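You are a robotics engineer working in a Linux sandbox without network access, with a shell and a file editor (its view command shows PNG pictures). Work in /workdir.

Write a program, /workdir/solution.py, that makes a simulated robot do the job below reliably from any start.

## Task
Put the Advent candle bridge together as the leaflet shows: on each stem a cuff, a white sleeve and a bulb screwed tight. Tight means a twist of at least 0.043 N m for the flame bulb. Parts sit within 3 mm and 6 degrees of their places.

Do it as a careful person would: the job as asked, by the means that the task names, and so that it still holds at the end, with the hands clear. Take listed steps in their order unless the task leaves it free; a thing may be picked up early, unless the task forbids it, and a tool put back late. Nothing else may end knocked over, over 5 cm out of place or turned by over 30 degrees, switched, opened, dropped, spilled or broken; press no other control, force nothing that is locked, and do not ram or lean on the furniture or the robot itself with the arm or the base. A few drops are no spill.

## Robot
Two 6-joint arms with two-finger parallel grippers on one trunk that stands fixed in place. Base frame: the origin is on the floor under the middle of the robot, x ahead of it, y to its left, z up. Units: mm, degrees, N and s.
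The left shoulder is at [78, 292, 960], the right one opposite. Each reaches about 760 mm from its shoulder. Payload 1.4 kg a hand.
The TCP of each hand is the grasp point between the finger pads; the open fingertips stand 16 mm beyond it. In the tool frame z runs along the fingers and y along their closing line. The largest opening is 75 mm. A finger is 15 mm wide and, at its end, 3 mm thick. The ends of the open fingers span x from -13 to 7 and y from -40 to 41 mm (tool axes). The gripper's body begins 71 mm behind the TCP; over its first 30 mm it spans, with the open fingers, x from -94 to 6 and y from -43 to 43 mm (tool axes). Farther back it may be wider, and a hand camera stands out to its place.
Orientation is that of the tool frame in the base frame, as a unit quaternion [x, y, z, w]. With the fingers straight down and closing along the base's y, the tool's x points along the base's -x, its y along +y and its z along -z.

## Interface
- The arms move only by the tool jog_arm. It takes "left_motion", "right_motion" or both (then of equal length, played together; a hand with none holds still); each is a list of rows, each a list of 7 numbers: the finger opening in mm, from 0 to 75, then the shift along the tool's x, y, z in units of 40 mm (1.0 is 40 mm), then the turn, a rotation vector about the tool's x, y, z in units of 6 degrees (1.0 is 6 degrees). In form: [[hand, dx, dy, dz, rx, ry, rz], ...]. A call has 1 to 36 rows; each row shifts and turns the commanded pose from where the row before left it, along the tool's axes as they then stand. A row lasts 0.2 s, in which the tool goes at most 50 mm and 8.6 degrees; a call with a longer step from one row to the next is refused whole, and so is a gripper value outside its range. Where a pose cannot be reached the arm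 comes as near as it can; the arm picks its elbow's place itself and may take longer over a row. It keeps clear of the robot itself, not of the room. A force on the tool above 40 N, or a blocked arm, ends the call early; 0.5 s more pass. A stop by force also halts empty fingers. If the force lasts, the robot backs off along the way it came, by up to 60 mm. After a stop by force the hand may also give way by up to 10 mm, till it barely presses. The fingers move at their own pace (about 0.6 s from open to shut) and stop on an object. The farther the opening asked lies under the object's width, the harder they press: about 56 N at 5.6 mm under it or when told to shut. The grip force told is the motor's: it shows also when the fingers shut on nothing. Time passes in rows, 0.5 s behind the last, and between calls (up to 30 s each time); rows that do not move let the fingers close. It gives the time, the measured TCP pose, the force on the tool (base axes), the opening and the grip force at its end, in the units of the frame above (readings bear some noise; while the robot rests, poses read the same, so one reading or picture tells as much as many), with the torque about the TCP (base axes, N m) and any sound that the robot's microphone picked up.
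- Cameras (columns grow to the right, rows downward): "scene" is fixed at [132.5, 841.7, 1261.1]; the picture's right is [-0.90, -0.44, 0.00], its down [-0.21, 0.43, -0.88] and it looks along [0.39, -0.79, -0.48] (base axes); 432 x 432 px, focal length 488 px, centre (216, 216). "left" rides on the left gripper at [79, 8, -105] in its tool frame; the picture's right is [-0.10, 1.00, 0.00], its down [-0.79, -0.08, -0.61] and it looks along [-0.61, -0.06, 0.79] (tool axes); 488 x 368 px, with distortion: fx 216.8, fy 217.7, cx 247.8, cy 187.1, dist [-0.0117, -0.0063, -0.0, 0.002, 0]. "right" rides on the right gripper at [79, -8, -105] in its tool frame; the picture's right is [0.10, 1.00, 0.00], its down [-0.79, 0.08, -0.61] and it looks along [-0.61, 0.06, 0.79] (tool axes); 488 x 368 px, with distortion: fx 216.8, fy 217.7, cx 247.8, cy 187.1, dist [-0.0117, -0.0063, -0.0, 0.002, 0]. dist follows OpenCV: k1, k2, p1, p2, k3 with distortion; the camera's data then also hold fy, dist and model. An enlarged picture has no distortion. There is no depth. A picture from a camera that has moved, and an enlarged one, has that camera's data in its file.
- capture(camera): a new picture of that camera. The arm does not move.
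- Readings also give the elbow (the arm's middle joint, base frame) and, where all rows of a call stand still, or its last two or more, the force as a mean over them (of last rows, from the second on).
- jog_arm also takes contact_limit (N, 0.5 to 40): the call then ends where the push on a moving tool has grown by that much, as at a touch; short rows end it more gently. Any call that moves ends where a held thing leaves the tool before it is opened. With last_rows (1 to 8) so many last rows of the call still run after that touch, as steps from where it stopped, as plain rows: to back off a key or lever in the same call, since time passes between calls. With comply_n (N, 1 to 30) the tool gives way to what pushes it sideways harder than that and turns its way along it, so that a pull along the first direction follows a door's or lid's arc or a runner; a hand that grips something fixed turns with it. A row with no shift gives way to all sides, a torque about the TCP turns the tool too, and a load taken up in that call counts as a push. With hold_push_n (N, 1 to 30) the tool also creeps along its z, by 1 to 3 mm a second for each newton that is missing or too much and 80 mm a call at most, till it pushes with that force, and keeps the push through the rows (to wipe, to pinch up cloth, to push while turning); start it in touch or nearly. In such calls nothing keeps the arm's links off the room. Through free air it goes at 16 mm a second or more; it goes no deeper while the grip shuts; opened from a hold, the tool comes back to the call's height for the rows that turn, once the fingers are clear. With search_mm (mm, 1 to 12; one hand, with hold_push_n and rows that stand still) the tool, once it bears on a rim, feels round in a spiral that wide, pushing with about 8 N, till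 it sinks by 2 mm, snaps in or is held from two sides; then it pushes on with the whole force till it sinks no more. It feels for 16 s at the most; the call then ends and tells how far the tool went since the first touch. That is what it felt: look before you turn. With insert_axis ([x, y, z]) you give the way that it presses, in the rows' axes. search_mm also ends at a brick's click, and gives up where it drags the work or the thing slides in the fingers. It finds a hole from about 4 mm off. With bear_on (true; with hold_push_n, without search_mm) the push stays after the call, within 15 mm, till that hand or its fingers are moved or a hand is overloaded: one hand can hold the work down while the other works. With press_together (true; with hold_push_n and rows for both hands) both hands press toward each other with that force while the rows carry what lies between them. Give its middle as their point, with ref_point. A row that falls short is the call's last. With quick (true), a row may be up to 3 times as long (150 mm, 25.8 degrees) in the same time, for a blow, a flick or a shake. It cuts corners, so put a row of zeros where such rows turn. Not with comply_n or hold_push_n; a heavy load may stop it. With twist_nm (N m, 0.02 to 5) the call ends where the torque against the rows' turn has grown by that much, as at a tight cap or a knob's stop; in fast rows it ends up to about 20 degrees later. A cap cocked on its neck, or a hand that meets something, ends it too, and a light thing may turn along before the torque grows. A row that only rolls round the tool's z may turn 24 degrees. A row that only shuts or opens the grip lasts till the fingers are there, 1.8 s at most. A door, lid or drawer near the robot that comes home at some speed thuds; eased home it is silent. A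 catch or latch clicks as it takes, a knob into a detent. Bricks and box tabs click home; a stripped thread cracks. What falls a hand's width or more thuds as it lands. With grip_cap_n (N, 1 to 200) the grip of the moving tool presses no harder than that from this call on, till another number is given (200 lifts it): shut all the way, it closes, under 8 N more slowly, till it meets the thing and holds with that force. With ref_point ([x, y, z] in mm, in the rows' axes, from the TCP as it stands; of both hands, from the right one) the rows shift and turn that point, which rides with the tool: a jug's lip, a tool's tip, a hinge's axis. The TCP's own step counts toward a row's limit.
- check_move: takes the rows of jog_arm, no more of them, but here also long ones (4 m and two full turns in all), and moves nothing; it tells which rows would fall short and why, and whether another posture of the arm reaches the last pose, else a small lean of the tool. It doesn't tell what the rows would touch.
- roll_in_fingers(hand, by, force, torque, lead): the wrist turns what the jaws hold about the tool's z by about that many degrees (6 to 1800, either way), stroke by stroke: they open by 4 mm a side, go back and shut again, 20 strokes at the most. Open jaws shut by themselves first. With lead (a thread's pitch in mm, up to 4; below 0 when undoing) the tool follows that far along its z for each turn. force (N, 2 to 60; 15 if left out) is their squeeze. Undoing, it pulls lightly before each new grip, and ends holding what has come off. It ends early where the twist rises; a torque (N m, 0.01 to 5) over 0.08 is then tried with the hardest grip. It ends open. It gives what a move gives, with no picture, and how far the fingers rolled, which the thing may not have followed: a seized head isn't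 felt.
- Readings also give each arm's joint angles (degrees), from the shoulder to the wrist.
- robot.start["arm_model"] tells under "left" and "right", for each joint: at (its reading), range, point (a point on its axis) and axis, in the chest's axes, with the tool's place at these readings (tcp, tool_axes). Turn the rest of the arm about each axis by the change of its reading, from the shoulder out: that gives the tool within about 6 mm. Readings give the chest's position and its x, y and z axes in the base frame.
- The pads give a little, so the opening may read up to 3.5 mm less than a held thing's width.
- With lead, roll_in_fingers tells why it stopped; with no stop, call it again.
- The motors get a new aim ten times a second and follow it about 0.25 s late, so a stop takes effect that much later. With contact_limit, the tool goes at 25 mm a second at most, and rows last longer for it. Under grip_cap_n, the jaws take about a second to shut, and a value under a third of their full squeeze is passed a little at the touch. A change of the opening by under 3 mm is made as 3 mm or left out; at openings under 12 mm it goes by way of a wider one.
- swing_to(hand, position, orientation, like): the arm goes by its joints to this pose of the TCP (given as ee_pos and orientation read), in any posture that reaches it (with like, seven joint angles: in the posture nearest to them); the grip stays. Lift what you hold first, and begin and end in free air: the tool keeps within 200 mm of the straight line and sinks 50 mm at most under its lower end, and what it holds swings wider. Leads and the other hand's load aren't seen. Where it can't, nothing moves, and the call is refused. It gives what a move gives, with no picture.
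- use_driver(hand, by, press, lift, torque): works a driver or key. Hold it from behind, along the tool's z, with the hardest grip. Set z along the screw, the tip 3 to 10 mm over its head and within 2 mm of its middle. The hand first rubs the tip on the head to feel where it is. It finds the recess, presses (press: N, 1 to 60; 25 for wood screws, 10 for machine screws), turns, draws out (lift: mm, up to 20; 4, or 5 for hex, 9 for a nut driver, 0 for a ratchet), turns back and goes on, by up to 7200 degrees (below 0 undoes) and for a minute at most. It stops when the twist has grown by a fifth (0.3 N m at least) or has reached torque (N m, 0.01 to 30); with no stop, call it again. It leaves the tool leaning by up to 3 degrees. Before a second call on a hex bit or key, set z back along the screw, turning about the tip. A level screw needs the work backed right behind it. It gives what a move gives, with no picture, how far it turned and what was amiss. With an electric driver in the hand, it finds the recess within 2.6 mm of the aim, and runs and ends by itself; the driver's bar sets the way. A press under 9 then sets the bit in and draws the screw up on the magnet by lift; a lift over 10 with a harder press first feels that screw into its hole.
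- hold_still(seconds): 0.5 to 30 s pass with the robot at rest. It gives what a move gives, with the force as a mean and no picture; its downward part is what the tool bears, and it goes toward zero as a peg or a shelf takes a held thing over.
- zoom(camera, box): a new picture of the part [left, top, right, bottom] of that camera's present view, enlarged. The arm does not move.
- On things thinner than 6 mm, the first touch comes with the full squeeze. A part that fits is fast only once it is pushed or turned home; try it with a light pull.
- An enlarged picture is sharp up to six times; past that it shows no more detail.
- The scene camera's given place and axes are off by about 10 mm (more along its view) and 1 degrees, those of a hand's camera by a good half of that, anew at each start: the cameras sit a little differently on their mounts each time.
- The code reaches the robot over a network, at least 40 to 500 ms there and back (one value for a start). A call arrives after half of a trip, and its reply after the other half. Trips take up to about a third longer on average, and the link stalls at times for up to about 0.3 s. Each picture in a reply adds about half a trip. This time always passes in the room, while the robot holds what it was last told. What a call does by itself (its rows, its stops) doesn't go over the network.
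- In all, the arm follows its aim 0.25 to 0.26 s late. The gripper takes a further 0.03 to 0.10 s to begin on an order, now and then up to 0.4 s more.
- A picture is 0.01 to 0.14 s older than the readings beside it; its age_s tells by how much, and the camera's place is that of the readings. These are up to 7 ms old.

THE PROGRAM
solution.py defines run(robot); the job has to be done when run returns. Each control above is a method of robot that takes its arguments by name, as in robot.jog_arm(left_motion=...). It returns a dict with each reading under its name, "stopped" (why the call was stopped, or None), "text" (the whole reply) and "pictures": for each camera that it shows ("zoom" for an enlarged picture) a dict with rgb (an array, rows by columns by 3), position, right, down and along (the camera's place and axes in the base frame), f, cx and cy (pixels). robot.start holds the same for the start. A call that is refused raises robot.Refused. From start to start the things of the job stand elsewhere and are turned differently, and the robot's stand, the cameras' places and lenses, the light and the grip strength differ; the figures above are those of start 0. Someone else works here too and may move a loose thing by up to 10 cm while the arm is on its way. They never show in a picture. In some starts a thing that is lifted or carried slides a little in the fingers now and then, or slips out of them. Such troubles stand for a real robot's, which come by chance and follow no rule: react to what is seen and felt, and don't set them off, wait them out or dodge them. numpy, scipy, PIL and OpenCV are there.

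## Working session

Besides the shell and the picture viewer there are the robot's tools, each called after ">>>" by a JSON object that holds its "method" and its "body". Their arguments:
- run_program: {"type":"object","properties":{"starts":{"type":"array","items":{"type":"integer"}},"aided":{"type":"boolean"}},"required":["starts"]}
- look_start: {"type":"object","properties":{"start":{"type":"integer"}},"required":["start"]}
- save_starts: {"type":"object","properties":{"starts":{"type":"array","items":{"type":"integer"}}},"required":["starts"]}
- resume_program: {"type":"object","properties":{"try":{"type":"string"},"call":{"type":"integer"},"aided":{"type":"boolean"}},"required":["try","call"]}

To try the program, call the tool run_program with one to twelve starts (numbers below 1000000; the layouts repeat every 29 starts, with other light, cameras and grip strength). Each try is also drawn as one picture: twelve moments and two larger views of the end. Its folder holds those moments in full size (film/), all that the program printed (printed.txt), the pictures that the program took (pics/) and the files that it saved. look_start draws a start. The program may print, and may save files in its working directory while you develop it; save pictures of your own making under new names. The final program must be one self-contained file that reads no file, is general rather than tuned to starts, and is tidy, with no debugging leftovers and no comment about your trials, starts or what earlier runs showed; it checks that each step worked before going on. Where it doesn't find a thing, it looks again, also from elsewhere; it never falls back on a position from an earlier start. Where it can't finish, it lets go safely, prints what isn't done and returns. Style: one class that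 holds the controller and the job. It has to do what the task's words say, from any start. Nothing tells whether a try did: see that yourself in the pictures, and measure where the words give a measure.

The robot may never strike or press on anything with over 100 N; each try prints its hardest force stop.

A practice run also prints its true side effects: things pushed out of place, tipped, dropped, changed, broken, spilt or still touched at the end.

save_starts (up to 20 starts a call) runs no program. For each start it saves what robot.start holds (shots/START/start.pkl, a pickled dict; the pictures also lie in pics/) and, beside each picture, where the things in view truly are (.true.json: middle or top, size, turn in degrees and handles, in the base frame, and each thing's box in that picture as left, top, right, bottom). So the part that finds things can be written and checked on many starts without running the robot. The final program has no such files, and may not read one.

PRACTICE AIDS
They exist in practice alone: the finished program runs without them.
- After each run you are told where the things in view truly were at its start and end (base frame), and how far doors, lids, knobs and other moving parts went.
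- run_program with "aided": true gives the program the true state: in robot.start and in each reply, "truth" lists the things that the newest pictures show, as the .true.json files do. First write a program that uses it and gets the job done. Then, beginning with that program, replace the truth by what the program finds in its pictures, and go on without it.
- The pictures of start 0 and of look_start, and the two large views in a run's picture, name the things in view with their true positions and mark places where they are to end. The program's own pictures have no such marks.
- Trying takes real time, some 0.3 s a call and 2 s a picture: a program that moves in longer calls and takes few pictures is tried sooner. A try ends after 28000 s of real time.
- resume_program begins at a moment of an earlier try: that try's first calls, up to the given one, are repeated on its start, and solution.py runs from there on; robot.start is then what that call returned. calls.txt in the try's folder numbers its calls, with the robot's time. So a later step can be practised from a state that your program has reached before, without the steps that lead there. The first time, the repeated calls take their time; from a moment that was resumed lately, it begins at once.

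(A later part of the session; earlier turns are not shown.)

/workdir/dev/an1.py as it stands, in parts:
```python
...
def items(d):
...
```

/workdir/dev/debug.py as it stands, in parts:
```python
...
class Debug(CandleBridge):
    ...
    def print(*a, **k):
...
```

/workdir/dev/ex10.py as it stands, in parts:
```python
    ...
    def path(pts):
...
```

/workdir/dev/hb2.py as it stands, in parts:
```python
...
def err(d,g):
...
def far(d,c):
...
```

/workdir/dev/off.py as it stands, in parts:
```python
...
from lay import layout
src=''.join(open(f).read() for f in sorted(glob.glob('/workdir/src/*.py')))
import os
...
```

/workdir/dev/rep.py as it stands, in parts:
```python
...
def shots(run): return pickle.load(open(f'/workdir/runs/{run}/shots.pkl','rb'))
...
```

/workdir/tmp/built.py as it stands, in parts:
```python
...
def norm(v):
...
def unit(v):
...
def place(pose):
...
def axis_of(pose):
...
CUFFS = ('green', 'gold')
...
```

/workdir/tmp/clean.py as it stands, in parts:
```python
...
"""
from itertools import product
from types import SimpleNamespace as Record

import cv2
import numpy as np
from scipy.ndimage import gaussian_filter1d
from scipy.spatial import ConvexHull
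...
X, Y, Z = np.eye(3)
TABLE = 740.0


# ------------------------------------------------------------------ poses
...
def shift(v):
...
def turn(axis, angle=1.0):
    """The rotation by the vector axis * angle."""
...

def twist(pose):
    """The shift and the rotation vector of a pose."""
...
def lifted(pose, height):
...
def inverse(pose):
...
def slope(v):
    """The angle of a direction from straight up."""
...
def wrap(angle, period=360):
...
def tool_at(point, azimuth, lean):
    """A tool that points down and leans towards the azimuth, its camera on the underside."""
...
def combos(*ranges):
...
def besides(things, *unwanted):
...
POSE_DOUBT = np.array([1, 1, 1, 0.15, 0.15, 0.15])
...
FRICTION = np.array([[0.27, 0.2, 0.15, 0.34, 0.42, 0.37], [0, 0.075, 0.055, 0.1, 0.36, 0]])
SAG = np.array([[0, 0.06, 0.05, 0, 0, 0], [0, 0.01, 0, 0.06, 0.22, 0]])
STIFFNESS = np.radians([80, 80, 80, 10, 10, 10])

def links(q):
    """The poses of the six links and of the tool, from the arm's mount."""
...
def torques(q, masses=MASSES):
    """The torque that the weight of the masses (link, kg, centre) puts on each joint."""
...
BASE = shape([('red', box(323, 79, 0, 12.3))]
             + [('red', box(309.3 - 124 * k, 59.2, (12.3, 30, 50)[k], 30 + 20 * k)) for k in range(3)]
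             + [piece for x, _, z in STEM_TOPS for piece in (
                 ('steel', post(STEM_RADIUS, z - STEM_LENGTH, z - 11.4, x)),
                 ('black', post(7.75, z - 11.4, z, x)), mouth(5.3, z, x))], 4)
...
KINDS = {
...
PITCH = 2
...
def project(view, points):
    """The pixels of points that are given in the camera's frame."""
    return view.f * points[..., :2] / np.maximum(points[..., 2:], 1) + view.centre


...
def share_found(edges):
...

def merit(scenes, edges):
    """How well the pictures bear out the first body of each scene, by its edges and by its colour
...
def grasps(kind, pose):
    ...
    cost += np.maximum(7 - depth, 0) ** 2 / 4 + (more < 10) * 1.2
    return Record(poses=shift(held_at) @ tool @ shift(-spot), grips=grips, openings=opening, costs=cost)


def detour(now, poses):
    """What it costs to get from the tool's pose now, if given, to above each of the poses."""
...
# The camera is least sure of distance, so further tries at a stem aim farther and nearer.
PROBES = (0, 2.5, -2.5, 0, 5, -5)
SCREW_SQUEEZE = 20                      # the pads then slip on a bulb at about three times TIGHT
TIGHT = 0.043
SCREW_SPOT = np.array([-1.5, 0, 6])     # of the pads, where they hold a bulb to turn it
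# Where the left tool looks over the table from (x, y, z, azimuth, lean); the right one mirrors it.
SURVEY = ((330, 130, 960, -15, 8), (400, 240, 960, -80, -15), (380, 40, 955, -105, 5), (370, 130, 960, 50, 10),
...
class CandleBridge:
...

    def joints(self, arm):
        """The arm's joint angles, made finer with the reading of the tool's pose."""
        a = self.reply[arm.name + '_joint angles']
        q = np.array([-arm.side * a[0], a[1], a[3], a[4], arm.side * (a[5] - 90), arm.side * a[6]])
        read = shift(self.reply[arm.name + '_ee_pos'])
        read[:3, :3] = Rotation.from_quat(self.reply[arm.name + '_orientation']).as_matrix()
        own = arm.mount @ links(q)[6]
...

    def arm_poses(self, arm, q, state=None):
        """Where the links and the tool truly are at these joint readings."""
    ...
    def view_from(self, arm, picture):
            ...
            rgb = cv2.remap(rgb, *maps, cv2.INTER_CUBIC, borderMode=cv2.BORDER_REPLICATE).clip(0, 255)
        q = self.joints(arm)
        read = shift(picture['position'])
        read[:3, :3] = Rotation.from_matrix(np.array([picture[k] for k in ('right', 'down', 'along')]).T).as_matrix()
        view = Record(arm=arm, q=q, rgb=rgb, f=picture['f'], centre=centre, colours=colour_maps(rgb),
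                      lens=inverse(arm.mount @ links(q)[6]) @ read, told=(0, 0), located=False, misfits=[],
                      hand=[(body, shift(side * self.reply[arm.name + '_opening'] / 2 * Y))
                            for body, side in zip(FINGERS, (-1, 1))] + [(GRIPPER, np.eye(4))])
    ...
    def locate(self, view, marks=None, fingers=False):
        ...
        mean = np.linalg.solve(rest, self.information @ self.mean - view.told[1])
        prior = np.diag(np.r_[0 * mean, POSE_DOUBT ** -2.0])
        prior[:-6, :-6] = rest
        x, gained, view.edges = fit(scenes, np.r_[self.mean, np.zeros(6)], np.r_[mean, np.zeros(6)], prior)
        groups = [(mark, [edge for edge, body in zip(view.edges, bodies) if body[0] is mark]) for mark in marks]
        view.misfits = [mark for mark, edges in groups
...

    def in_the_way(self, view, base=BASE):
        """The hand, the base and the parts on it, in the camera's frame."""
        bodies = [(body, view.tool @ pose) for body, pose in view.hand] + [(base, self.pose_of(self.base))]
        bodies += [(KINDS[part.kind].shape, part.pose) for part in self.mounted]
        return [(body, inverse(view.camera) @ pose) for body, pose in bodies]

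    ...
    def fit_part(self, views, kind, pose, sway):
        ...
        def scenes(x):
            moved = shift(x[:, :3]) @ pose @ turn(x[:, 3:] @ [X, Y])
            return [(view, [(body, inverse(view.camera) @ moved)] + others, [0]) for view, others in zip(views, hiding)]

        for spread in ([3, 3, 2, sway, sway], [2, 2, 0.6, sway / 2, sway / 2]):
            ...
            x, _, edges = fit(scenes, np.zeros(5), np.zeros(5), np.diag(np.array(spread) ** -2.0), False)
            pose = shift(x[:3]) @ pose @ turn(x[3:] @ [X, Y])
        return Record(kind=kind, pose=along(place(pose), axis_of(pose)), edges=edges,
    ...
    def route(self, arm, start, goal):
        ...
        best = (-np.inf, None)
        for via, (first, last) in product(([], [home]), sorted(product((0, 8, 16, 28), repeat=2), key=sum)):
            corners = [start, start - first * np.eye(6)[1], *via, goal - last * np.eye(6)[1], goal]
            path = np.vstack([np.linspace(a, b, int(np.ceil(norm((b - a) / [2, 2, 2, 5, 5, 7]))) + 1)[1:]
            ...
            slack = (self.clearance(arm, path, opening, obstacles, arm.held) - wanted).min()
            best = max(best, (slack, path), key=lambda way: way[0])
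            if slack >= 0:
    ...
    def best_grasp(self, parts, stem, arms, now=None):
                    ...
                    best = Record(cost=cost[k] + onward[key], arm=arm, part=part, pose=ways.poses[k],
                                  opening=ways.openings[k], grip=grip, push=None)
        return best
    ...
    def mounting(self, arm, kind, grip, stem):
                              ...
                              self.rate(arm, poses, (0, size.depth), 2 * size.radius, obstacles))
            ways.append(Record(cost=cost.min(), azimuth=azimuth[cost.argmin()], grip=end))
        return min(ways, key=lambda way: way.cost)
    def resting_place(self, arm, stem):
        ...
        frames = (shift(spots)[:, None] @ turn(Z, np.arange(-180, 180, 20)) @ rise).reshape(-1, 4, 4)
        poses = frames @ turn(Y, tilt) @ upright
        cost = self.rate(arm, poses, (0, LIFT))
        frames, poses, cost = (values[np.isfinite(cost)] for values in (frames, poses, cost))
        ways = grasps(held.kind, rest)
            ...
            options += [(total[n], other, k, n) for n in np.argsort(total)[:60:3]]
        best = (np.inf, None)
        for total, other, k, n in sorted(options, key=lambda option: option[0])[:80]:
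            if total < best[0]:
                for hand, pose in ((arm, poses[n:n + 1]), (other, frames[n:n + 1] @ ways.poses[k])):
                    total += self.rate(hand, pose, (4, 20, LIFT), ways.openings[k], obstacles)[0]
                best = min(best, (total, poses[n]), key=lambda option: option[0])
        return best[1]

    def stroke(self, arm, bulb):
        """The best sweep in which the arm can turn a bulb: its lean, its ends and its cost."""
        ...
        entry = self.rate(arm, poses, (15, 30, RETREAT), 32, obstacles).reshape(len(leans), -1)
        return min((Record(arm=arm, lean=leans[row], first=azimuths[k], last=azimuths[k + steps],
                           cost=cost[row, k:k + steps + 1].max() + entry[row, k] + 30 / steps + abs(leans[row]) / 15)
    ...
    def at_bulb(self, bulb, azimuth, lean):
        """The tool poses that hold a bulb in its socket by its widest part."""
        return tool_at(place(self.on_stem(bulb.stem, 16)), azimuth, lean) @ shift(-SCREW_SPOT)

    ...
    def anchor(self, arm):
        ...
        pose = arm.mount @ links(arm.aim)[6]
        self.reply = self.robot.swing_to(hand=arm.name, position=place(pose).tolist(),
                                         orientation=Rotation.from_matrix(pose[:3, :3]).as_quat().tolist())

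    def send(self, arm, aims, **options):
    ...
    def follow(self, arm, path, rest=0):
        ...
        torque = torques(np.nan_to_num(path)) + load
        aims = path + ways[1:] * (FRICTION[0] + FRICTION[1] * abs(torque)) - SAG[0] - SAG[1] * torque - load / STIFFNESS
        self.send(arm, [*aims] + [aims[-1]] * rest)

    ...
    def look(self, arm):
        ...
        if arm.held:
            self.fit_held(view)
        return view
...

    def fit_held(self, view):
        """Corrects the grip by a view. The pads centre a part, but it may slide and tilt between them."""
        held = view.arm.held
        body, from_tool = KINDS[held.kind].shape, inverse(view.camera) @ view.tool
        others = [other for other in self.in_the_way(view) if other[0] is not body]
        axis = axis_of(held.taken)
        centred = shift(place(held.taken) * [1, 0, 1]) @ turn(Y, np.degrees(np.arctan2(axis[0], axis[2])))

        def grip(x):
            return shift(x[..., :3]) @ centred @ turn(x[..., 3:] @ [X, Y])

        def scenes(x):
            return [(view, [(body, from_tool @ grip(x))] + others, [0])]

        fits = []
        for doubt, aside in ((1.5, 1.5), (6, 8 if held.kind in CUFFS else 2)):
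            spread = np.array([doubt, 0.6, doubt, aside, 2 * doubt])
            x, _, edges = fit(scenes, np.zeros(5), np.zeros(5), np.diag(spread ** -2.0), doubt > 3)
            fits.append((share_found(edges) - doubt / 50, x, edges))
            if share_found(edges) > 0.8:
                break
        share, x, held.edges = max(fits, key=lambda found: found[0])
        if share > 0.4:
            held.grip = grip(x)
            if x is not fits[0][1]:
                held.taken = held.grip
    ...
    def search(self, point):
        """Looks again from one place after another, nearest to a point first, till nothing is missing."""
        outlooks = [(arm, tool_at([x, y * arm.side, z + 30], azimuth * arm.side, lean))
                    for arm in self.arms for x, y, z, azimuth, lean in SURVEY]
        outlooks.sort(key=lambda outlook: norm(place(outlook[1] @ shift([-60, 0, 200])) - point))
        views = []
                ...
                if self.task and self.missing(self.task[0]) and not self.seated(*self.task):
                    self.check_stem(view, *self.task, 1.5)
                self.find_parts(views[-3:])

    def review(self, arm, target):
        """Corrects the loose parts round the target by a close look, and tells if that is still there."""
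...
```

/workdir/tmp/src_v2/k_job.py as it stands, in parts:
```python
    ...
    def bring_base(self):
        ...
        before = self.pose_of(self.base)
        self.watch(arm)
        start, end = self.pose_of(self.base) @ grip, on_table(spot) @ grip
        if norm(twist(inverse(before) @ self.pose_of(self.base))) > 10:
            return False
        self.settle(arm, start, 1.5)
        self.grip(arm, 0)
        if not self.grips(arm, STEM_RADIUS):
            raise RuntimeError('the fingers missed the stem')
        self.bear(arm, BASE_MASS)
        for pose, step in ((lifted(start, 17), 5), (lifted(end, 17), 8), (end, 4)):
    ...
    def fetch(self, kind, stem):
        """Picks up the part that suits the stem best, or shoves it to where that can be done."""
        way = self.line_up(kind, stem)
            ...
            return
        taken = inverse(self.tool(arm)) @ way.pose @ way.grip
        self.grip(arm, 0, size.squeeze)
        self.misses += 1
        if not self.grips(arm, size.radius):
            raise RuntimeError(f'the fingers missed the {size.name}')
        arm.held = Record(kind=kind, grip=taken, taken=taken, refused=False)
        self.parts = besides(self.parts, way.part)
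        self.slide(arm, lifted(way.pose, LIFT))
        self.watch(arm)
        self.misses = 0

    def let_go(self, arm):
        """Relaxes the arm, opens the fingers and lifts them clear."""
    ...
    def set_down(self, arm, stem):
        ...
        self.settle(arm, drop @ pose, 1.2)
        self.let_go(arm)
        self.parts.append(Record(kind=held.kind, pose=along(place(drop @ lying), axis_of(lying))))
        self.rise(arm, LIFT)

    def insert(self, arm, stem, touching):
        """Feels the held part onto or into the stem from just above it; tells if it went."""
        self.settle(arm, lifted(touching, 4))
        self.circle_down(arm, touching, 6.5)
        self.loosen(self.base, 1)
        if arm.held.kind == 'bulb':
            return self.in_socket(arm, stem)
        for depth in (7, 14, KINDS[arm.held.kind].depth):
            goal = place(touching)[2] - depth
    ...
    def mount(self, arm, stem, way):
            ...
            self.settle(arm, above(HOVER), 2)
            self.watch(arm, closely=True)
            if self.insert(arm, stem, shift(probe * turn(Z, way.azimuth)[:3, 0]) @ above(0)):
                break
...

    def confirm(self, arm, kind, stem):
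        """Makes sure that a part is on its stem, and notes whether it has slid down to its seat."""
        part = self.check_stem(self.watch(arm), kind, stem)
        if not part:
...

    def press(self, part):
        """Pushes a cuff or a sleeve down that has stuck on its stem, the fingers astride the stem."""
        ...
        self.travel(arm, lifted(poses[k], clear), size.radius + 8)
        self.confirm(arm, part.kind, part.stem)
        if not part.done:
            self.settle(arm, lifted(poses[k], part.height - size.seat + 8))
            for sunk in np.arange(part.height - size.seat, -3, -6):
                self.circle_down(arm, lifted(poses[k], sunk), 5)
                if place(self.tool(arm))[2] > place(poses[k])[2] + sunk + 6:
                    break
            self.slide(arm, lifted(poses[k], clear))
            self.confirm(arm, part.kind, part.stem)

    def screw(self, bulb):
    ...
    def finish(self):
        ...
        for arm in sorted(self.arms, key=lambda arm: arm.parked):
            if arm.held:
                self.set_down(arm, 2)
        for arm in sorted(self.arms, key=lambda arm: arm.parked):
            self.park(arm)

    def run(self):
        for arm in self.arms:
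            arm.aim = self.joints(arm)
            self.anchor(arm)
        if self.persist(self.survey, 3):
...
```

View /workdir/tmp/o.png

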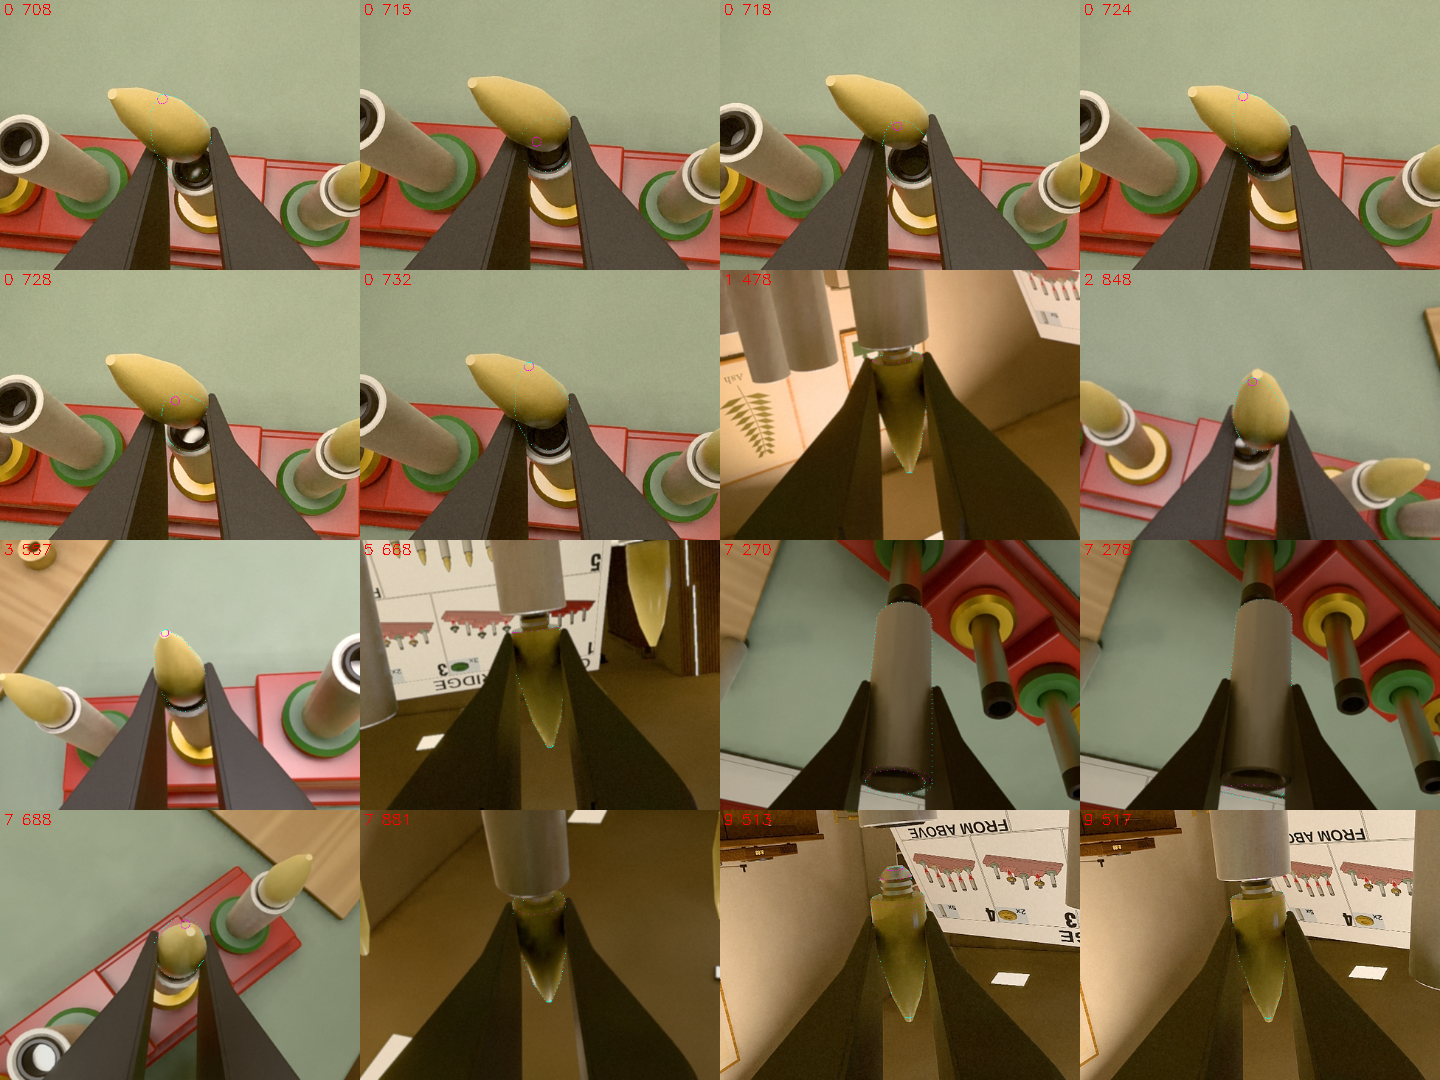

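```bash
cd /workdir; grep -E '^[0-9]+ (BASE|SURVEY)' runs/025_start{5,13,18,3}/log.txt | cut -c1-120; ls runs/025_start13/film; grep -A3 PRESS runs/025_start*/log.txt | grep SEEN | cut -c10-110
```

```text
runs/025_start5/log.txt:57 SURVEY [ 486.    16.9  -11.7  483.4 -271.6    1.1  498.5  368.    -0.4] 15 [('green', [526, -
runs/025_start5/log.txt:57 BASE 10.5 ('left', array([435. ,  56.9,  58.3]), 0.3)
runs/025_start5/log.txt:72 BASE 0.3 None
runs/025_start5/log.txt:158 BASE 0.3 None
runs/025_start5/log.txt:216 BASE 0.3 None
runs/025_start13/log.txt:59 SURVEY [ 548.8   17.3  -89.5  465.3 -322.2   -2.3  441.   329.8    7.3] 15 [('green', [502, 
runs/025_start13/log.txt:59 BASE 9.0 ('left', array([435. , -22.7, -89.5]), 0.3)
runs/025_start13/log.txt:77 BASE 0.3 None
runs/025_start13/log.txt:205 BASE 0.3 None
runs/025_start13/log.txt:269 BASE 0.3 None
runs/025_start18/log.txt:58 SURVEY [ 518.2   72.5   39.   505.7 -275.1    1.6  511.8  362.3   -0.2] 15 [('green', [417, 
runs/025_start18/log.txt:58 BASE 7.1 ('left', array([375. ,  32.5,  89. ]), 0.0)
runs/025_start18/log.txt:73 BASE 0.0 None
runs/025_start18/log.txt:157 BASE 0.0 None
runs/025_start18/log.txt:221 BASE 0.0 None
runs/025_start3/log.txt:58 SURVEY [ 480.5   29.7   -3.7  467.4 -306.6    1.3  479.9  306.5   -3.3] 15 [('green', [402, -
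runs/025_start3/log.txt:58 BASE 9.3 ('left', array([405. , -10.3, -63.7]), 0.2)
runs/025_start3/log.txt:73 BASE 0.2 None
runs/025_start3/log.txt:155 BASE 0.2 None
runs/025_start3/log.txt:216 BASE 0.2 None
00_0s.png
01_62s.png
02_110s.png
03_201s.png
04_318s.png
05_503s.png
06_708s.png
07_930s.png
08_1150s.png
09_1424s.png
10_1761s.png
11_1998s.png
start0/log.txt-141   SEEN green 0 h -77.8 merit 1.60 true [ -0.6   0.2 -78. ] t0
start1/log.txt-154   SEEN green 4 h -77.9 merit 1.02 true [  0.5   1.1 -78. ] t0
start1/log.txt-168   SEEN green 4 h -77.8 merit 1.13 true [  0.5   1.1 -78. ] t0
start1/log.txt-182   SEEN green 4 h -77.6 merit 1.67 true [  0.5   1.1 -78. ] t0
start1/log.txt-258   SEEN gold 1 h -77.7 merit 1.57 true [ -0.8  -0.1 -78. ] t0
start1/log.txt-301   SEEN gold 3 h -77.5 merit 1.64 true [ -0.2   1.1 -78. ] t0
start10/log.txt-344   SEEN white 3 h -35.4 merit 1.95 true [ -0.1   0.7 -36. ] t180
start13/log.txt-205   SEEN green 2 h -77.6 merit 1.82 true [  0.   1. -78.] t0
start2/log.txt-257   SEEN gold 3 h -65.6 merit 0.66 true [ -0.1  -0.2 -78. ] t0
start2/log.txt-265   SEEN gold 3 h -77.4 merit 1.46 true [ -0.1  -0.2 -78. ] t0
start26/log.txt-236   SEEN gold 3 h -77.4 merit 1.57 true [ -0.2   0.6 -78. ] t0
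start3/log.txt-216   SEEN gold 3 h -77.4 merit 2.01 true [ -0.2  -0.3 -78. ] t0
start6/log.txt-358   SEEN white 3 h -37.0 merit 1.44 true [  0.5  -0.3 -36. ] t0
start7/log.txt-420   SEEN white 3 h -35.8 merit 1.47 true [ -0.1  -0.3 -36. ] t180
```

View /workdir/runs/025_start13/film.png

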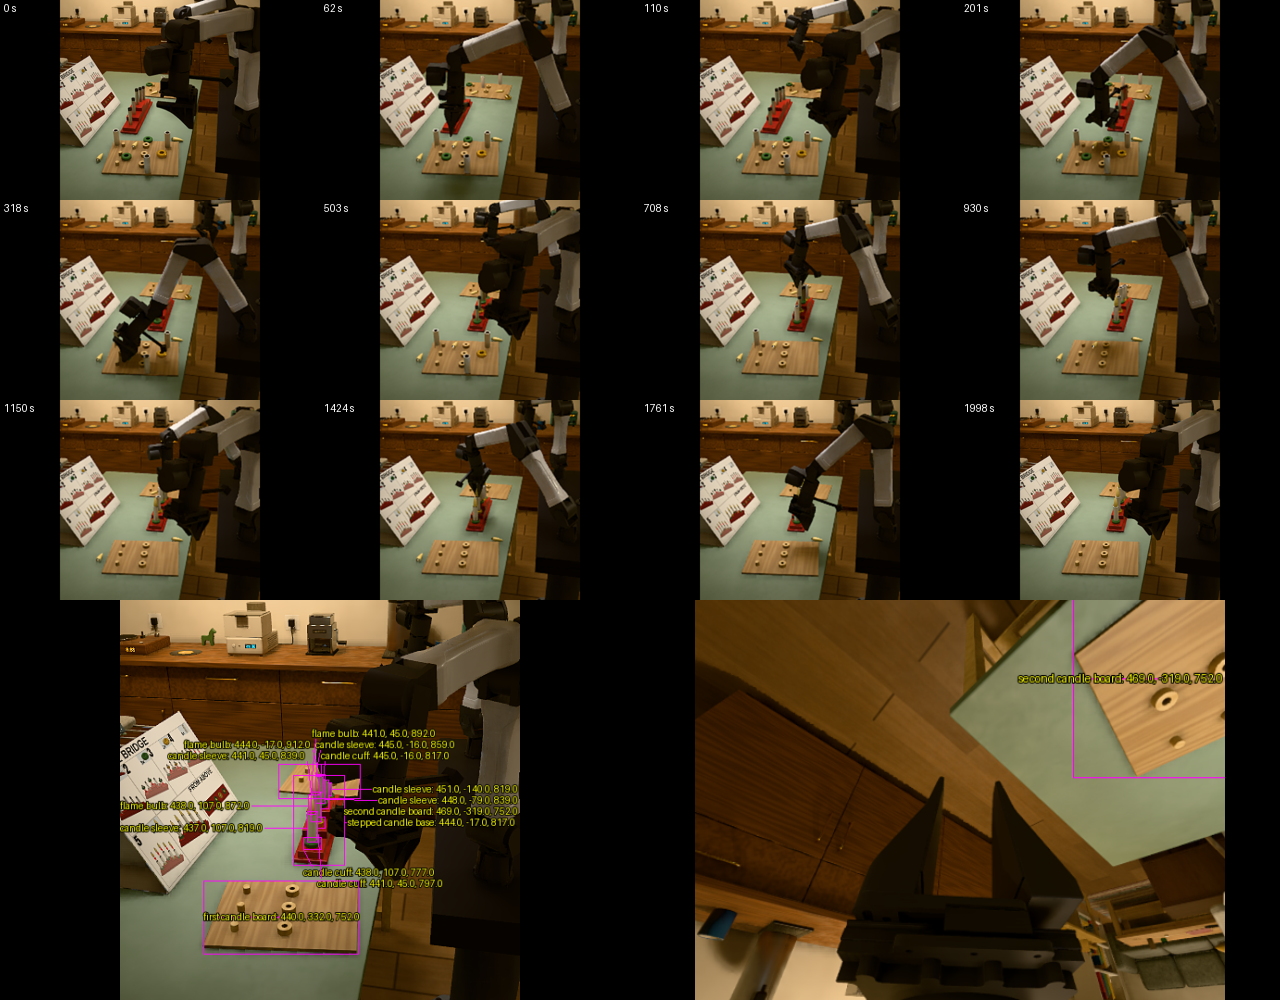

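```bash
cd /workdir/dev && export OMP_NUM_THREADS=1 && cat > hb4.py <<'E'
from hb2 import *
np.set_printoptions(precision=2)
def pick(d,w=.1,early=.62):
    c=d['c'][0]
    if c['sharp']>early: return c
    return max(d['c'],key=lambda c:c['sharp']-w*far(d,c))
G={}
for d in D:
    c=pick(d);a=axis_of(c['grip']);k='cuff' if d['kind'] in CUFFS else d['kind']+('up' if a[0]>0 else 'down');e=err(d,c['grip'])
    P=d['tool']@c['grip'];v=d['truth']['centre']+d['off']-place(P);fw=unit(axis_of(d['tool'])*[1,1,0])
    G.setdefault(k,[]).append((c['sharp'],e[0]>4.5 or e[1]>5,v@fw,v[2],'in_socket' in d['why']))
for k,v in G.items():
    v=np.array(v);g=v[:,1]==0;print(k,len(v),'good sharp pct',np.percentile(v[g,0],[0,5,25,50,75]),'bad',np.sort(v[~g,0]))
    for ins in (0,1):
        m=g&(v[:,4]==ins)
        if m.any(): print('    inserted' if ins else '    hover','true-believed along heading, z: mean',v[m,2:4].mean(0),'sd',v[m,2:4].std(0))
for kind in ('white','bulb'):
  for w,early in ((.1,.62),(.15,.62),(.2,.62),(.3,.62),(.1,.55),(.15,.55),(.05,.7)):
    e=np.array([err(d,pick(d,w,early)['grip']) for d in D if d['kind']==kind]);print(kind,w,early,((e[:,0]>4.5)|(e[:,1]>5)).sum(),np.minimum(e,6).mean(0))
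E
python hb4.py; python - <<'E'
from rep import *
for r in [0,1,2,3,5,6,7,9,10,13,18,26]:
    S=shots(f'025_start{r}');first=[s for s in S if len(s['state']['parts'])>10][0];P0=[(p['kind'],place(p['pose'])) for p in first['state']['parts']];out={}
    for s in S:
        if 'review' in s['why']:
            for p in s['state']['parts']:
                if min(norm(place(p['pose'])-q) for k,q in P0 if k==p['kind'])>14: P0.append((p['kind'],place(p['pose'])));out[s['n']]=(p['kind'],place(p['pose']).round().astype(int).tolist())
    print(r,len(first['state']['parts']),out)
E
```

```text
cuff 66 good sharp pct [0.44 0.49 0.59 0.63 0.68] bad []
    hover true-believed along heading, z: mean [-0.35 -0.82] sd [0.8 0.5]
whitedown 69 good sharp pct [0.46 0.5  0.56 0.6  0.63] bad [0.43 0.51 0.53 0.59]
    hover true-believed along heading, z: mean [-0.27 -0.91] sd [1.14 0.7 ]
bulbdown 94 good sharp pct [0.42 0.5  0.55 0.6  0.64] bad [0.37 0.38 0.4  0.46 0.5  0.51 0.57 0.59 0.78]
    hover true-believed along heading, z: mean [0.76 0.86] sd [1.06 0.72]
    inserted true-believed along heading, z: mean [0.34 1.18] sd [1.53 0.67]
bulbup 67 good sharp pct [0.52 0.54 0.59 0.64 0.66] bad [0.35 0.36 0.39 0.4  0.41 0.44 0.44 0.47 0.49 0.57 0.76]
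    hover true-believed along heading, z: mean [ 0.61 -1.62] sd [0.78 1.13]
    inserted true-believed along heading, z: mean [ 0.51 -0.56] sd [0.92 1.31]
whiteup 3 good sharp pct [0.53 0.53 0.55 0.57 0.58] bad []
    hover true-believed along heading, z: mean [ 0.58 -3.52] sd [0.54 0.38]
white 0.1 0.62 4 [1.9  0.68]
white 0.15 0.62 4 [1.9  0.67]
white 0.2 0.62 4 [1.9  0.66]
white 0.3 0.62 4 [1.88 0.64]
white 0.1 0.55 4 [1.89 0.68]
white 0.15 0.55 4 [1.89 0.68]
white 0.05 0.7 5 [1.95 0.67]
bulb 0.1 0.62 20 [2.28 1.63]
bulb 0.15 0.62 22 [2.33 1.71]
bulb 0.2 0.62 23 [2.31 1.74]
bulb 0.3 0.62 29 [2.48 1.72]
bulb 0.1 0.55 22 [2.32 1.68]
bulb 0.15 0.55 23 [2.35 1.73]
bulb 0.05 0.7 20 [2.25 1.66]
0 14 {87: ('bulb', [582, -159, 748]), 753: ('bulb', [491, 41, 748])}
1 15 {187: ('green', [361, -448, 748]), 642: ('bulb', [444, -290, 756]), 932: ('bulb', [356, -157, 748]), 1024: ('bulb', [542, 492, 748])}
2 14 {70: ('white', [392, -224, 783]), 204: ('gold', [570, -174, 757]), 466: ('bulb', [498, 10, 748])}
3 15 {791: ('bulb', [576, -167, 748]), 813: ('bulb', [334, -114, 748])}
5 15 {263: ('white', [334, 216, 775]), 384: ('bulb', [504, -95, 748]), 741: ('bulb', [674, 368, 749]), 756: ('bulb', [657, 394, 749]), 776: ('bulb', [356, 172, 748])}
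6 14 {71: ('gold', [427, -281, 757]), 1154: ('bulb', [355, -114, 748])}
7 15 {297: ('white', [312, -136, 775]), 674: ('bulb', [476, -429, 756]), 861: ('bulb', [378, 84, 756])}
9 15 {414: ('bulb', [535, 94, 748])}
10 15 {139: ('green', [569, -230, 755]), 725: ('bulb', [422, 326, 756]), 1169: ('bulb', [511, -230, 756])}
13 15 {}
18 15 {515: ('bulb', [443, 239, 748]), 726: ('bulb', [449, 175, 748]), 821: ('bulb', [422, 327, 756])}
26 15 {585: ('bulb', [334, -136, 748]), 855: ('bulb', [334, -202, 748]), 948: ('bulb', [561, -214, 749])}
```

```bash
cd /workdir && cat > dev/ed.py <<'E'
import glob
def sub(old,new):
    hits=[f for f in sorted(glob.glob('/workdir/src/*.py')) if old in open(f).read()]
    assert len(hits)==1 and open(hits[0]).read().count(old)==1,(old[:70],hits)
    s=open(hits[0]).read();open(hits[0],'w').write(s.replace(old,new))
def method(name,new):
    """replaces a whole method (or removes it if new is empty)"""
    import re
    for f in sorted(glob.glob('/workdir/src/*.py')):
        s=open(f).read();m=re.search(r'^    def %s\(.*?(?=^    def |^    # ---|^\S|\Z)'%name,s,re.S|re.M)
        if m:
            tail=m.group(0)[len(m.group(0).rstrip()):]
            open(f,'w').write(s[:m.start()]+(new.strip('\n')+tail if new else '')+s[m.end():]);return
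    raise KeyError(name)
E
cat > tmp/e1.py <<'E'
import sys;sys.path.insert(0,'/workdir/dev')
from ed import *
# play of the joints
sub("""STIFFNESS = np.radians""","""PLAY = np.array([0.14, 0.05, 0, 0.02, 0.05, 0.04])      # by which a joint trails its own reading
STIFFNESS = np.radians""")
sub('''    def joints(self, arm):
        """The arm's joint angles, made finer''','''    def readings(self, arm):
        """The arm's joint angles, made finer''')
sub('''    def arm_poses(self''','''    def joints(self, arm):
        """The readings, less the play that the last move has left."""
        q = self.readings(arm)
        return q - PLAY * np.tanh((arm.aim - q + SAG[0] + SAG[1] * torques(q)) / 0.1)

    def arm_poses(self''')
sub('''        q = self.joints(arm)
        read = shift(picture''','''        read = shift(picture''')
sub('''view = Record(arm=arm, q=q, rgb=rgb, f=picture['f'], centre=centre, colours=colour_maps(rgb),
                      lens=inverse(arm.mount @ links(q)[6]) @ read, told=(0, 0), located=False, misfits=[],
''','''view = Record(arm=arm, q=self.joints(arm), rgb=rgb, f=picture['f'], centre=centre, colours=colour_maps(rgb),
                      lens=inverse(arm.mount @ links(self.readings(arm))[6]) @ read,
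                      told=(0, 0), located=False, misfits=[],
''')
sub("                arm.aim = self.joints(arm)\n","                arm.aim = self.readings(arm)\n")
sub("            arm.aim = self.joints(arm)\n            self.anchor","            arm.aim = self.readings(arm)\n            self.anchor")
sub("""        aims = path + ways[1:] * (FRICTION[0] + FRICTION[1] * abs(torque)) - SAG[0] - SAG[1] * torque - load / STIFFNESS
""","""        trail = ways[1:] * (PLAY + FRICTION[0] + FRICTION[1] * abs(torque))
        aims = path + trail - SAG[0] - SAG[1] * torque - load / STIFFNESS
""")
sub("""position=place(pose).tolist(),
""","""position=place(pose).tolist(),
                                         like=list(self.reply[arm.name + '_joint angles']),
""")
# second, wide try at locating
sub("""        prior = np.diag(np.r_[0 * mean, POSE_DOUBT ** -2.0])
        prior[:-6, :-6] = rest
        x, gained, view.edges = fit(scenes, np.r_[self.mean, np.zeros(6)], np.r_[mean, np.zeros(6)], prior)
""","""        fits = []
        for scale in (1, 5):    # in a posture that is new, the hand may be far off
            prior = block_diag(rest, np.diag((scale * POSE_DOUBT) ** -2.0))
            x, gained, edges = fit(scenes, np.r_[self.mean, np.zeros(6)], np.r_[mean, np.zeros(6)], prior)
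            fits.append((share_found(edges) - scale / 70, x, prior, gained, edges))
            if share_found(edges) > 0.78:
                break
        _, x, prior, gained, view.edges = max(fits, key=first)
""")
sub("from scipy.ndimage","from scipy.linalg import block_diag\nfrom scipy.ndimage")
sub("from itertools import product\n","from itertools import product\nfrom operator import itemgetter\n")
sub("TABLE = 740.0\n","TABLE = 740.0\nfirst = itemgetter(0)\n")
sub("""        for via, (first, last) in product(([], [home]), sorted(product((0, 8, 16, 28), repeat=2), key=sum)):
            corners = [start, start - first * np.eye(6)[1], *via, goal - last * np.eye(6)[1], goal]""",
"""        for via, (up, down) in product(([], [home]), sorted(product((0, 8, 16, 28), repeat=2), key=sum)):
            corners = [start, start - up * np.eye(6)[1], *via, goal - down * np.eye(6)[1], goal]""")
sub("key=lambda way: way[0])","key=first)")
sub('''def merit(scenes, edges):''','''def sharpness(view, edge):
    """How strong the picture's edges are right on a body's outline: over 0.5 where it fits."""
    if not len(edge.points):
        return 0
    offsets, strengths = find_edges(view.rgb, edge.pixels, edge.normals, 2)
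    return edge.weights * edge.rim @ (strengths * (abs(offsets - edge.swell) < 1.2)).max(1) / (edge.amount + 1)


def merit(scenes, edges):''')
sub('''    def in_the_way(self, view, base=BASE):
        """The hand, the base and the parts on it, in the camera's frame."""
        bodies = [(body, view.tool @ pose) for body, pose in view.hand] + [(base, self.pose_of(self.base))]
        bodies += [(KINDS[part.kind].shape, part.pose) for part in self.mounted]
''','''    def in_the_way(self, view, base=BASE, but=None):
        """The hand, the base and the parts on it, in the camera's frame."""
        bodies = [(body, view.tool @ pose) for body, pose in view.hand if body is not but]
        bodies += [(base, self.pose_of(self.base))]
        bodies += [(KINDS[part.kind].shape, part.pose) for part in besides(self.mounted, but)]
''')
sub('''        if arm.held:
            self.fit_held(view)
        return view
''','''        return view
''')
method('watch','''
    def watch(self, arm):
        """Looks before a step at the base, making sure of the base and of what the hand holds."""
        if arm.held and not self.grips(arm, KINDS[arm.held.kind].radius):
            raise RuntimeError(f'the {KINDS[arm.held.kind].name} has slipped out')
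        view = self.look(arm)
        if self.base_lost:
            raise RuntimeError('the base is not where it was')
        if arm.held:
            self.fit_held(self.close_up(view, place(view.tool @ arm.held.grip)))
        return view
''')
method('fit_held','''
    def fit_held(self, view):
        """Corrects the grip by a view. The pads centre a part, but it may slide and tilt between them."""
        held = view.arm.held
        body, from_tool = KINDS[held.kind].shape, inverse(view.camera) @ view.tool
        others, axis = self.in_the_way(view, but=body), axis_of(held.taken)
        centred = shift(place(held.taken) * [1, 0, 1]) @ turn(Y, np.degrees(np.arctan2(axis[0], axis[2])))
        fits = []
        for slide, pitch, aside in SLIPS:
            start = shift(PAD) @ turn(Y, pitch) @ shift(-PAD) @ centred @ shift(slide * Z) @ turn(X, aside)

            def scenes(x):
                return [(view, [(body, from_tool @ stirred(start, x))] + others, [0])]

            spread = np.array([2, 2, 2, 4, 4] if aside else [2, 0.6, 2, 2, 4])
            x, _, edges = fit(scenes, np.zeros(5), np.zeros(5), np.diag(spread ** -2.0), False)
            grip, quality = stirred(start, x), sharpness(view, edges[0])
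            change = norm(place(grip) - place(held.taken)) / 100 + norm(axis_of(grip) - axis) / 3.5
            fits.append((quality - change, quality, grip))
            if fits[0][1] > (0.6 if held.kind == 'bulb' else 0.5):
                break
        _, held.quality, grip = max(fits, key=first)
        if held.quality > 0.4:
            held.grip = grip
''')
sub('''def twist(pose):''','''def stirred(pose, x):
    """The pose, shifted by three numbers and tilted about its own x and y by two more."""
    return shift(x[..., :3]) @ pose @ turn(x[..., 3:] @ [X, Y])


def twist(pose):''')
sub('''            moved = shift(x[:, :3]) @ pose @ turn(x[:, 3:] @ [X, Y])
            return [(view, [(body, inverse(view.camera) @ moved)] + others, [0]) for view, others in zip(views, hiding)]
''','''            return [(view, [(body, inverse(view.camera) @ stirred(pose, x))] + others, [0])
                    for view, others in zip(views, hiding)]
''')
sub("pose = shift(x[:3]) @ pose @ turn(x[3:] @ [X, Y])","pose = stirred(pose, x)")
sub('''PROBES = (0, 2.5, -2.5, 0, 5, -5)
SCREW_SQUEEZE = 20                      # the pads then slip on a bulb at about three times TIGHT
TIGHT = 0.043
SCREW_SPOT = np.array([-1.5, 0, 6])     # of the pads, where they hold a bulb to turn it
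''','''PROBES = (-0.7, -3, 1.8, -0.7, -5, 4)
# How a part may have moved in the fingers: along its axis, tilted between the pads, tilted sideways.
SLIPS = [*product((0, -6, 6), (0, -12, 12, -30, 30), (0,)), *product((0, 8), (0,), (-12, 12)),
         (-12, 0, 0), (12, 0, 0)]
PAD = np.array([-1.5, 0, 6])    # the spot of the pads that holds a part
SCREW_SQUEEZE = 24              # the pads then slip on a bulb at about three times TIGHT
TIGHT = 0.043
''')
sub("shift(-SCREW_SPOT)","shift(-PAD)")
# seeing parts on stems
method('check_stem','''
    def sighting(self, view, kind, stem):
        """How well a view shows a part of this kind on the stem, and at what height."""
        size, others = KINDS[kind], self.in_the_way(view, but=self.seated(kind, stem))

        def scenes(x):
            return [(view, [(size.shape, inverse(view.camera) @ stirred(self.on_stem(stem, 0), x))] + others, [0])]

        fits = []
        for height in np.arange(size.seat, size.half - size.depth + 3, THREAD):
            x = np.array([0, 0, height, 0, 0], float)
            x, _, edges = fit(scenes, x, x, np.diag(np.array([0.7, 0.7, 2, 2, 2]) ** -2.0), False)
            fits.append((merit(scenes(x[None]), edges), x[2]))
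        return fits[0] if kind != 'bulb' and fits[0][0] > max(fits)[0] - 0.3 else max(fits)

    def note(self, kind, stem, height):
        """Takes down that a part is on a stem at this height."""
        part = Record(kind=kind, stem=stem, height=height, pose=self.on_stem(stem, height), done=False, twists=[])
        self.mounted.append(part)
        return part

    def confirm(self, arm, part, highest):
        """Makes sure that a part is on its stem, and tells if it is no higher than that.

        What the hand doesn't see well from where it is, is looked at from the side."""
        best = self.sighting(self.watch(arm), part.kind, part.stem)
        for other, pose in self.viewpoints(arm, part):
            if best[0] > 1.35 and best[1] < highest:
                break
            self.travel(other, pose, 60)
            seen = self.sighting(self.watch(other), part.kind, part.stem)
            best = seen if seen[0] > 1.35 else max(best, seen)
        if best[0] < 1.2:
            self.mounted = besides(self.mounted, part)
            raise RuntimeError(f'the {KINDS[part.kind].name} is not on its stem')
        part.height = best[1]
        return part.height < highest
''')
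method('in_socket','''
    def in_socket(self, arm, stem, sunk):
        """Whether the held bulb stands in its socket, the hand having sunk that far below the rim.

        From above the camera sees if it is centred; from the side only the sinking tells."""
        view, held = self.watch(arm), arm.held
        point = place(view.tool @ held.grip @ shift(-18 * Z))
        miss = point - place(self.on_stem(stem, KINDS['bulb'].seat + THREAD - 18))
        across = norm(np.cross(miss, unit(point - place(view.camera))))
        if from_top(held.grip):
            return across < 1.7 and held.quality > 0.47
        return sunk > 3.6 and across < 2.8 and norm(miss) < 6
''')
sub('''def detour(now''','''def from_top(grip):
    """Whether the camera looks at the upper end of a part that is held in this way."""
    return axis_of(grip)[0] > 0


def detour(now''')
sub('''                    self.check_stem(view, *self.task, 1.5)
''','''                    shown, height = self.sighting(view, *self.task)
                    if shown > 1.5:
                        self.note(*self.task, height)
''')
sub('''        outlooks = [(arm, tool_at([x, y * arm.side, z + 30], azimuth * arm.side, lean))
                    for arm in self.arms for x, y, z, azimuth, lean in SURVEY]
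''','''        ahead, aside, swing = ((0, 0, 0), (70, -40, -25), (30, 50, 25))[self.searches % 3]
        outlooks = [(arm, tool_at([x + ahead, (y + aside) * arm.side, z + 30], (azimuth + swing) * arm.side, lean))
                    for arm in self.arms for x, y, z, azimuth, lean in SURVEY]
''')
sub('''                self.find_parts(views[-3:])
''','''                self.find_parts(views[-3:])
        self.searches += 1
''')
sub("        self.misses = 0\n        self.parts = []","        self.misses = 0\n        self.searches = 0\n        self.parts = []")
# planning
sub("return Record(poses=shift(held_at) @ tool @ shift(-spot), grips=grips, openings=opening, costs=cost)","return Record(poses=shift(held_at) @ tool @ shift(-spot), grips=grips, openings=opening, costs=cost,\n                  askew=abs(skew) > 30)")
sub("opening=ways.openings[k], grip=grip, push=None)","opening=ways.openings[k], grip=grip, askew=ways.askew[k], push=None)")
sub('''            ways.append(Record(cost=cost.min(), azimuth''','''            if kind == 'bulb' and from_top(end):    # its sinking in is then harder to make out
                cost += 1.5 + max(slope(-axis_of(end)) - 62, 0) / 5
            ways.append(Record(cost=cost.min(), azimuth''')
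sub('''    def stroke(self''','''    def viewpoints(self, arm, part):
        """Yields two arms and tool poses, well apart, for a look at a part on its stem from the side."""
        azimuth, lean, far = combos(range(-180, 180, 15), (25, 40) if part.kind == 'bulb' else (5, 20), (60, 100))
        seat = self.on_stem(part.stem, KINDS[part.kind].seat)
        poses = tool_at(place(seat), azimuth, lean) @ shift(far[:, None] * [0.5, 0, -1])
        costs = np.array([self.rate(other, poses, (0, 30), 60, self.obstacles()) + (other is not arm)
                          for other in self.arms])
        costs += far / 100 + 4 * (turn(Z, azimuth)[:, :3, 0] @ seat[:3, 0]) ** 2
        for _ in range(2):
            which, k = np.unravel_index(costs.argmin(), costs.shape)
            if costs[which, k] < np.inf:
                yield self.arms[which], poses[k]
            costs[:, abs(wrap(azimuth - azimuth[k])) < 25] = np.inf

    def stroke(self''')
sub('''        poses = frames @ turn(Y, tilt) @ upright
        cost = self.rate(arm, poses, (0, LIFT))
''','''        # Where the hand would meet the table, the part is let go a little tilted.
        lean = np.degrees(np.arctan2(*(axis_of(turn(Y, tilt) @ upright)[::2] * [1, -1])))
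        excess = lean - np.clip(lean, -45, 45)
        poses = lifted(frames @ turn(Y, tilt + excess) @ upright, abs(excess) / 3)
        cost = self.rate(arm, poses, (0, LIFT))
''')
sub('''        best = (np.inf, None)
        for total, other, k, n in sorted(options, key=lambda option: option[0])[:80]:
            if total < best[0]:
                for hand, pose in ((arm, poses[n:n + 1]), (other, frames[n:n + 1] @ ways.poses[k])):
                    total += self.rate(hand, pose, (4, 20, LIFT), ways.openings[k], obstacles)[0]
                best = min(best, (total, poses[n]), key=lambda option: option[0])
''','''        best = (np.inf, None)
        for total, other, k, n in sorted(options, key=first)[:300]:
            if total < best[0]:
                total += self.rate(arm, poses[n:n + 1], (4, 20, LIFT), ways.openings[k], obstacles)[0]
                retake = self.rate(other, frames[n:n + 1] @ ways.poses[k], (4, 20, LIFT), ways.openings[k], obstacles)
                best = min(best, (total + min(retake[0], STAGING), poses[n]), key=first)
''')
# steps
sub('''        taken = inverse(self.tool(arm)) @ way.pose @ way.grip
        self.grip(arm, 0, size.squeeze)
        self.misses += 1
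        if not self.grips(arm, size.radius):
            raise RuntimeError(f'the fingers missed the {size.name}')
        arm.held = Record(kind=kind, grip=taken, taken=taken, refused=False)
''','''        taken = inverse(self.tool(arm)) @ way.pose @ way.grip
        self.grip(arm, 0, size.squeeze)
        self.misses += 1
        if not self.grips(arm, size.radius):
            raise RuntimeError(f'the fingers missed the {size.name}')
        if way.askew:   # it has turned into line, but may not be held well
            way.part.pose, self.misses = self.rested(kind, way.pose @ way.grip), 0
            self.grip(arm, 2 * size.radius + 14)
            self.rise(arm, LIFT)
            return
        arm.held = Record(kind=kind, grip=taken, taken=taken, quality=0, refused=False)
''')
sub('''"""Picks up the part that suits the stem best, or shoves it to where that can be done."""''','''"""Picks up the part that suits the stem best, or shoves or turns it so that this can be done."""''')
sub('''        self.circle_down(arm, touching, 6.5)
        self.loosen(self.base, 1)
        if arm.held.kind == 'bulb':
            return self.in_socket(arm, stem)
''','''        self.circle_down(arm, touching, 9 if from_top(arm.held.grip) else 6.5)
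        self.loosen(self.base, 1)
        if arm.held.kind == 'bulb':
            return self.in_socket(arm, stem, place(touching)[2] - place(self.tool(arm))[2])
''')
sub('''            self.watch(arm, closely=True)
            if self.insert(''','''            self.watch(arm)
            if self.insert(''')
sub('''        self.let_go(arm)
        self.rise(arm, size.depth + RETREAT)
        self.confirm(arm, held.kind, stem)
''','''        self.let_go(arm)
        part = self.note(held.kind, stem, size.seat + THREAD * (held.kind == 'bulb'))
        self.rise(arm, size.depth + RETREAT)
        if held.kind == 'bulb':
            self.confirm(arm, part, size.half)
        else:
            self.check_seat(arm, part)
''')
s=open('/workdir/src/k_job.py').read();a=s.index('    def confirm(');b=s.index('    def press(')
open('/workdir/src/k_job.py','w').write(s[:a]+'''    def check_seat(self, arm, part):
        """Notes whether a part has come down to its seat."""
        seat = KINDS[part.kind].seat
        if self.confirm(arm, part, seat + 3.5):
            part.height, part.done = seat, True

'''+s[b:])
sub('''        self.confirm(arm, part.kind, part.stem)
        if not part.done:
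            self.settle(arm, lifted(poses[k], part.height - size.seat + 8))
            for sunk in np.arange(part.height - size.seat, -3, -6):
                self.circle_down(arm, lifted(poses[k], sunk), 5)
                if place(self.tool(arm))[2] > place(poses[k])[2] + sunk + 6:
                    break
            self.slide(arm, lifted(poses[k], clear))
            self.confirm(arm, part.kind, part.stem)
''','''        self.watch(arm)
        self.settle(arm, lifted(poses[k], part.height - size.seat + 8))
        for sunk in np.arange(part.height - size.seat, -3, -6):
            self.circle_down(arm, lifted(poses[k], sunk), 5)
            if place(self.tool(arm))[2] > place(poses[k])[2] + sunk + 6:
                break
        self.slide(arm, lifted(poses[k], clear))
        self.check_seat(arm, part)
''')
method('screw','''
    def turn_bulb(self, arm, poses):
        """Grips a bulb, turns it through the poses and lets it go; gives the twist at the end."""
        self.grip(arm, 0, SCREW_SQUEEZE)
        if not self.grips(arm, KINDS['bulb'].radius):
            raise RuntimeError('the bulb is not in its socket')
        try:
            self.trace(arm, poses, 2)
            felt = self.reply[arm.name + '_ft_torque'][2]
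        except RuntimeError as stop:
            if 'left the tool' not in str(stop):
                raise
            felt = 4 * TIGHT    # the bulb has stayed behind, so the pads have slipped on it
        self.grip(arm, 32)
        return felt

    def screw(self, bulb):
        """Turns a bulb home in strokes, till the fingers slip on it with more twist than it needs."""
        way = min((self.stroke(arm, bulb) for arm in self.arms), key=lambda way: way.cost)
        if way.cost == np.inf:
            raise RuntimeError('no arm can turn the bulb')
        arm, sweep = way.arm, way.start - way.end
        self.travel(arm, lifted(self.at_bulb(bulb, way.start, way.lean), RETREAT), 32)
        self.watch(arm)
        poses = self.at_bulb(bulb, np.linspace(way.start, way.end, int(sweep / 7.2) + 2), way.lean)
        sinking = lifted(poses, -np.linspace(0.5, 1 + PITCH * sweep / 360, len(poses)))
        self.settle(arm, poses[0])
        while True:
            bulb.turns += sweep / 360
            bulb.twists.append((bulb.turns, self.turn_bulb(arm, sinking[1:])))
            free = [felt for turns, felt in bulb.twists if turns < THREAD / PITCH - 0.3]
            home = [felt for turns, felt in bulb.twists if turns > THREAD / PITCH + 0.2]
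            risen = len(home) > 1 and np.mean(home) > np.mean(free) + 1.3 * TIGHT
            if risen or len(home) > 4:
                break
            self.trace(arm, poses[-2::-1])
            self.anchor(arm)
        bulb.turns, bulb.twists = 0, []
        self.loosen(self.base, 1)
        self.rise(arm, RETREAT)
        if not self.confirm(arm, bulb, KINDS['bulb'].seat + THREAD * (0.65 if risen else 0.4)):
            raise RuntimeError('the bulb is not screwed home')
        bulb.height, bulb.done = KINDS['bulb'].seat, True
''')
sub("lean=leans[row], first=azimuths[k], last=azimuths[k + steps],","lean=leans[row], start=azimuths[k], end=azimuths[k + steps],")
sub("pose=self.on_stem(stem, height), done=False, twists=[])","pose=self.on_stem(stem, height), done=False,\n                      turns=0, twists=[])")
E
python tmp/e1.py && cat src/*.py > tmp/clean.py && python dev/lint.py tmp/clean.py | grep -v 'unused local' | head -30
```

```text
unused globals {'_', 'finger', 'STEM_LENGTH', 'side'}
unknown attrs set() unused set()
long [490, 972, 996, 1000, 1002, 1003, 1036, 1223, 1266, 1714]
```

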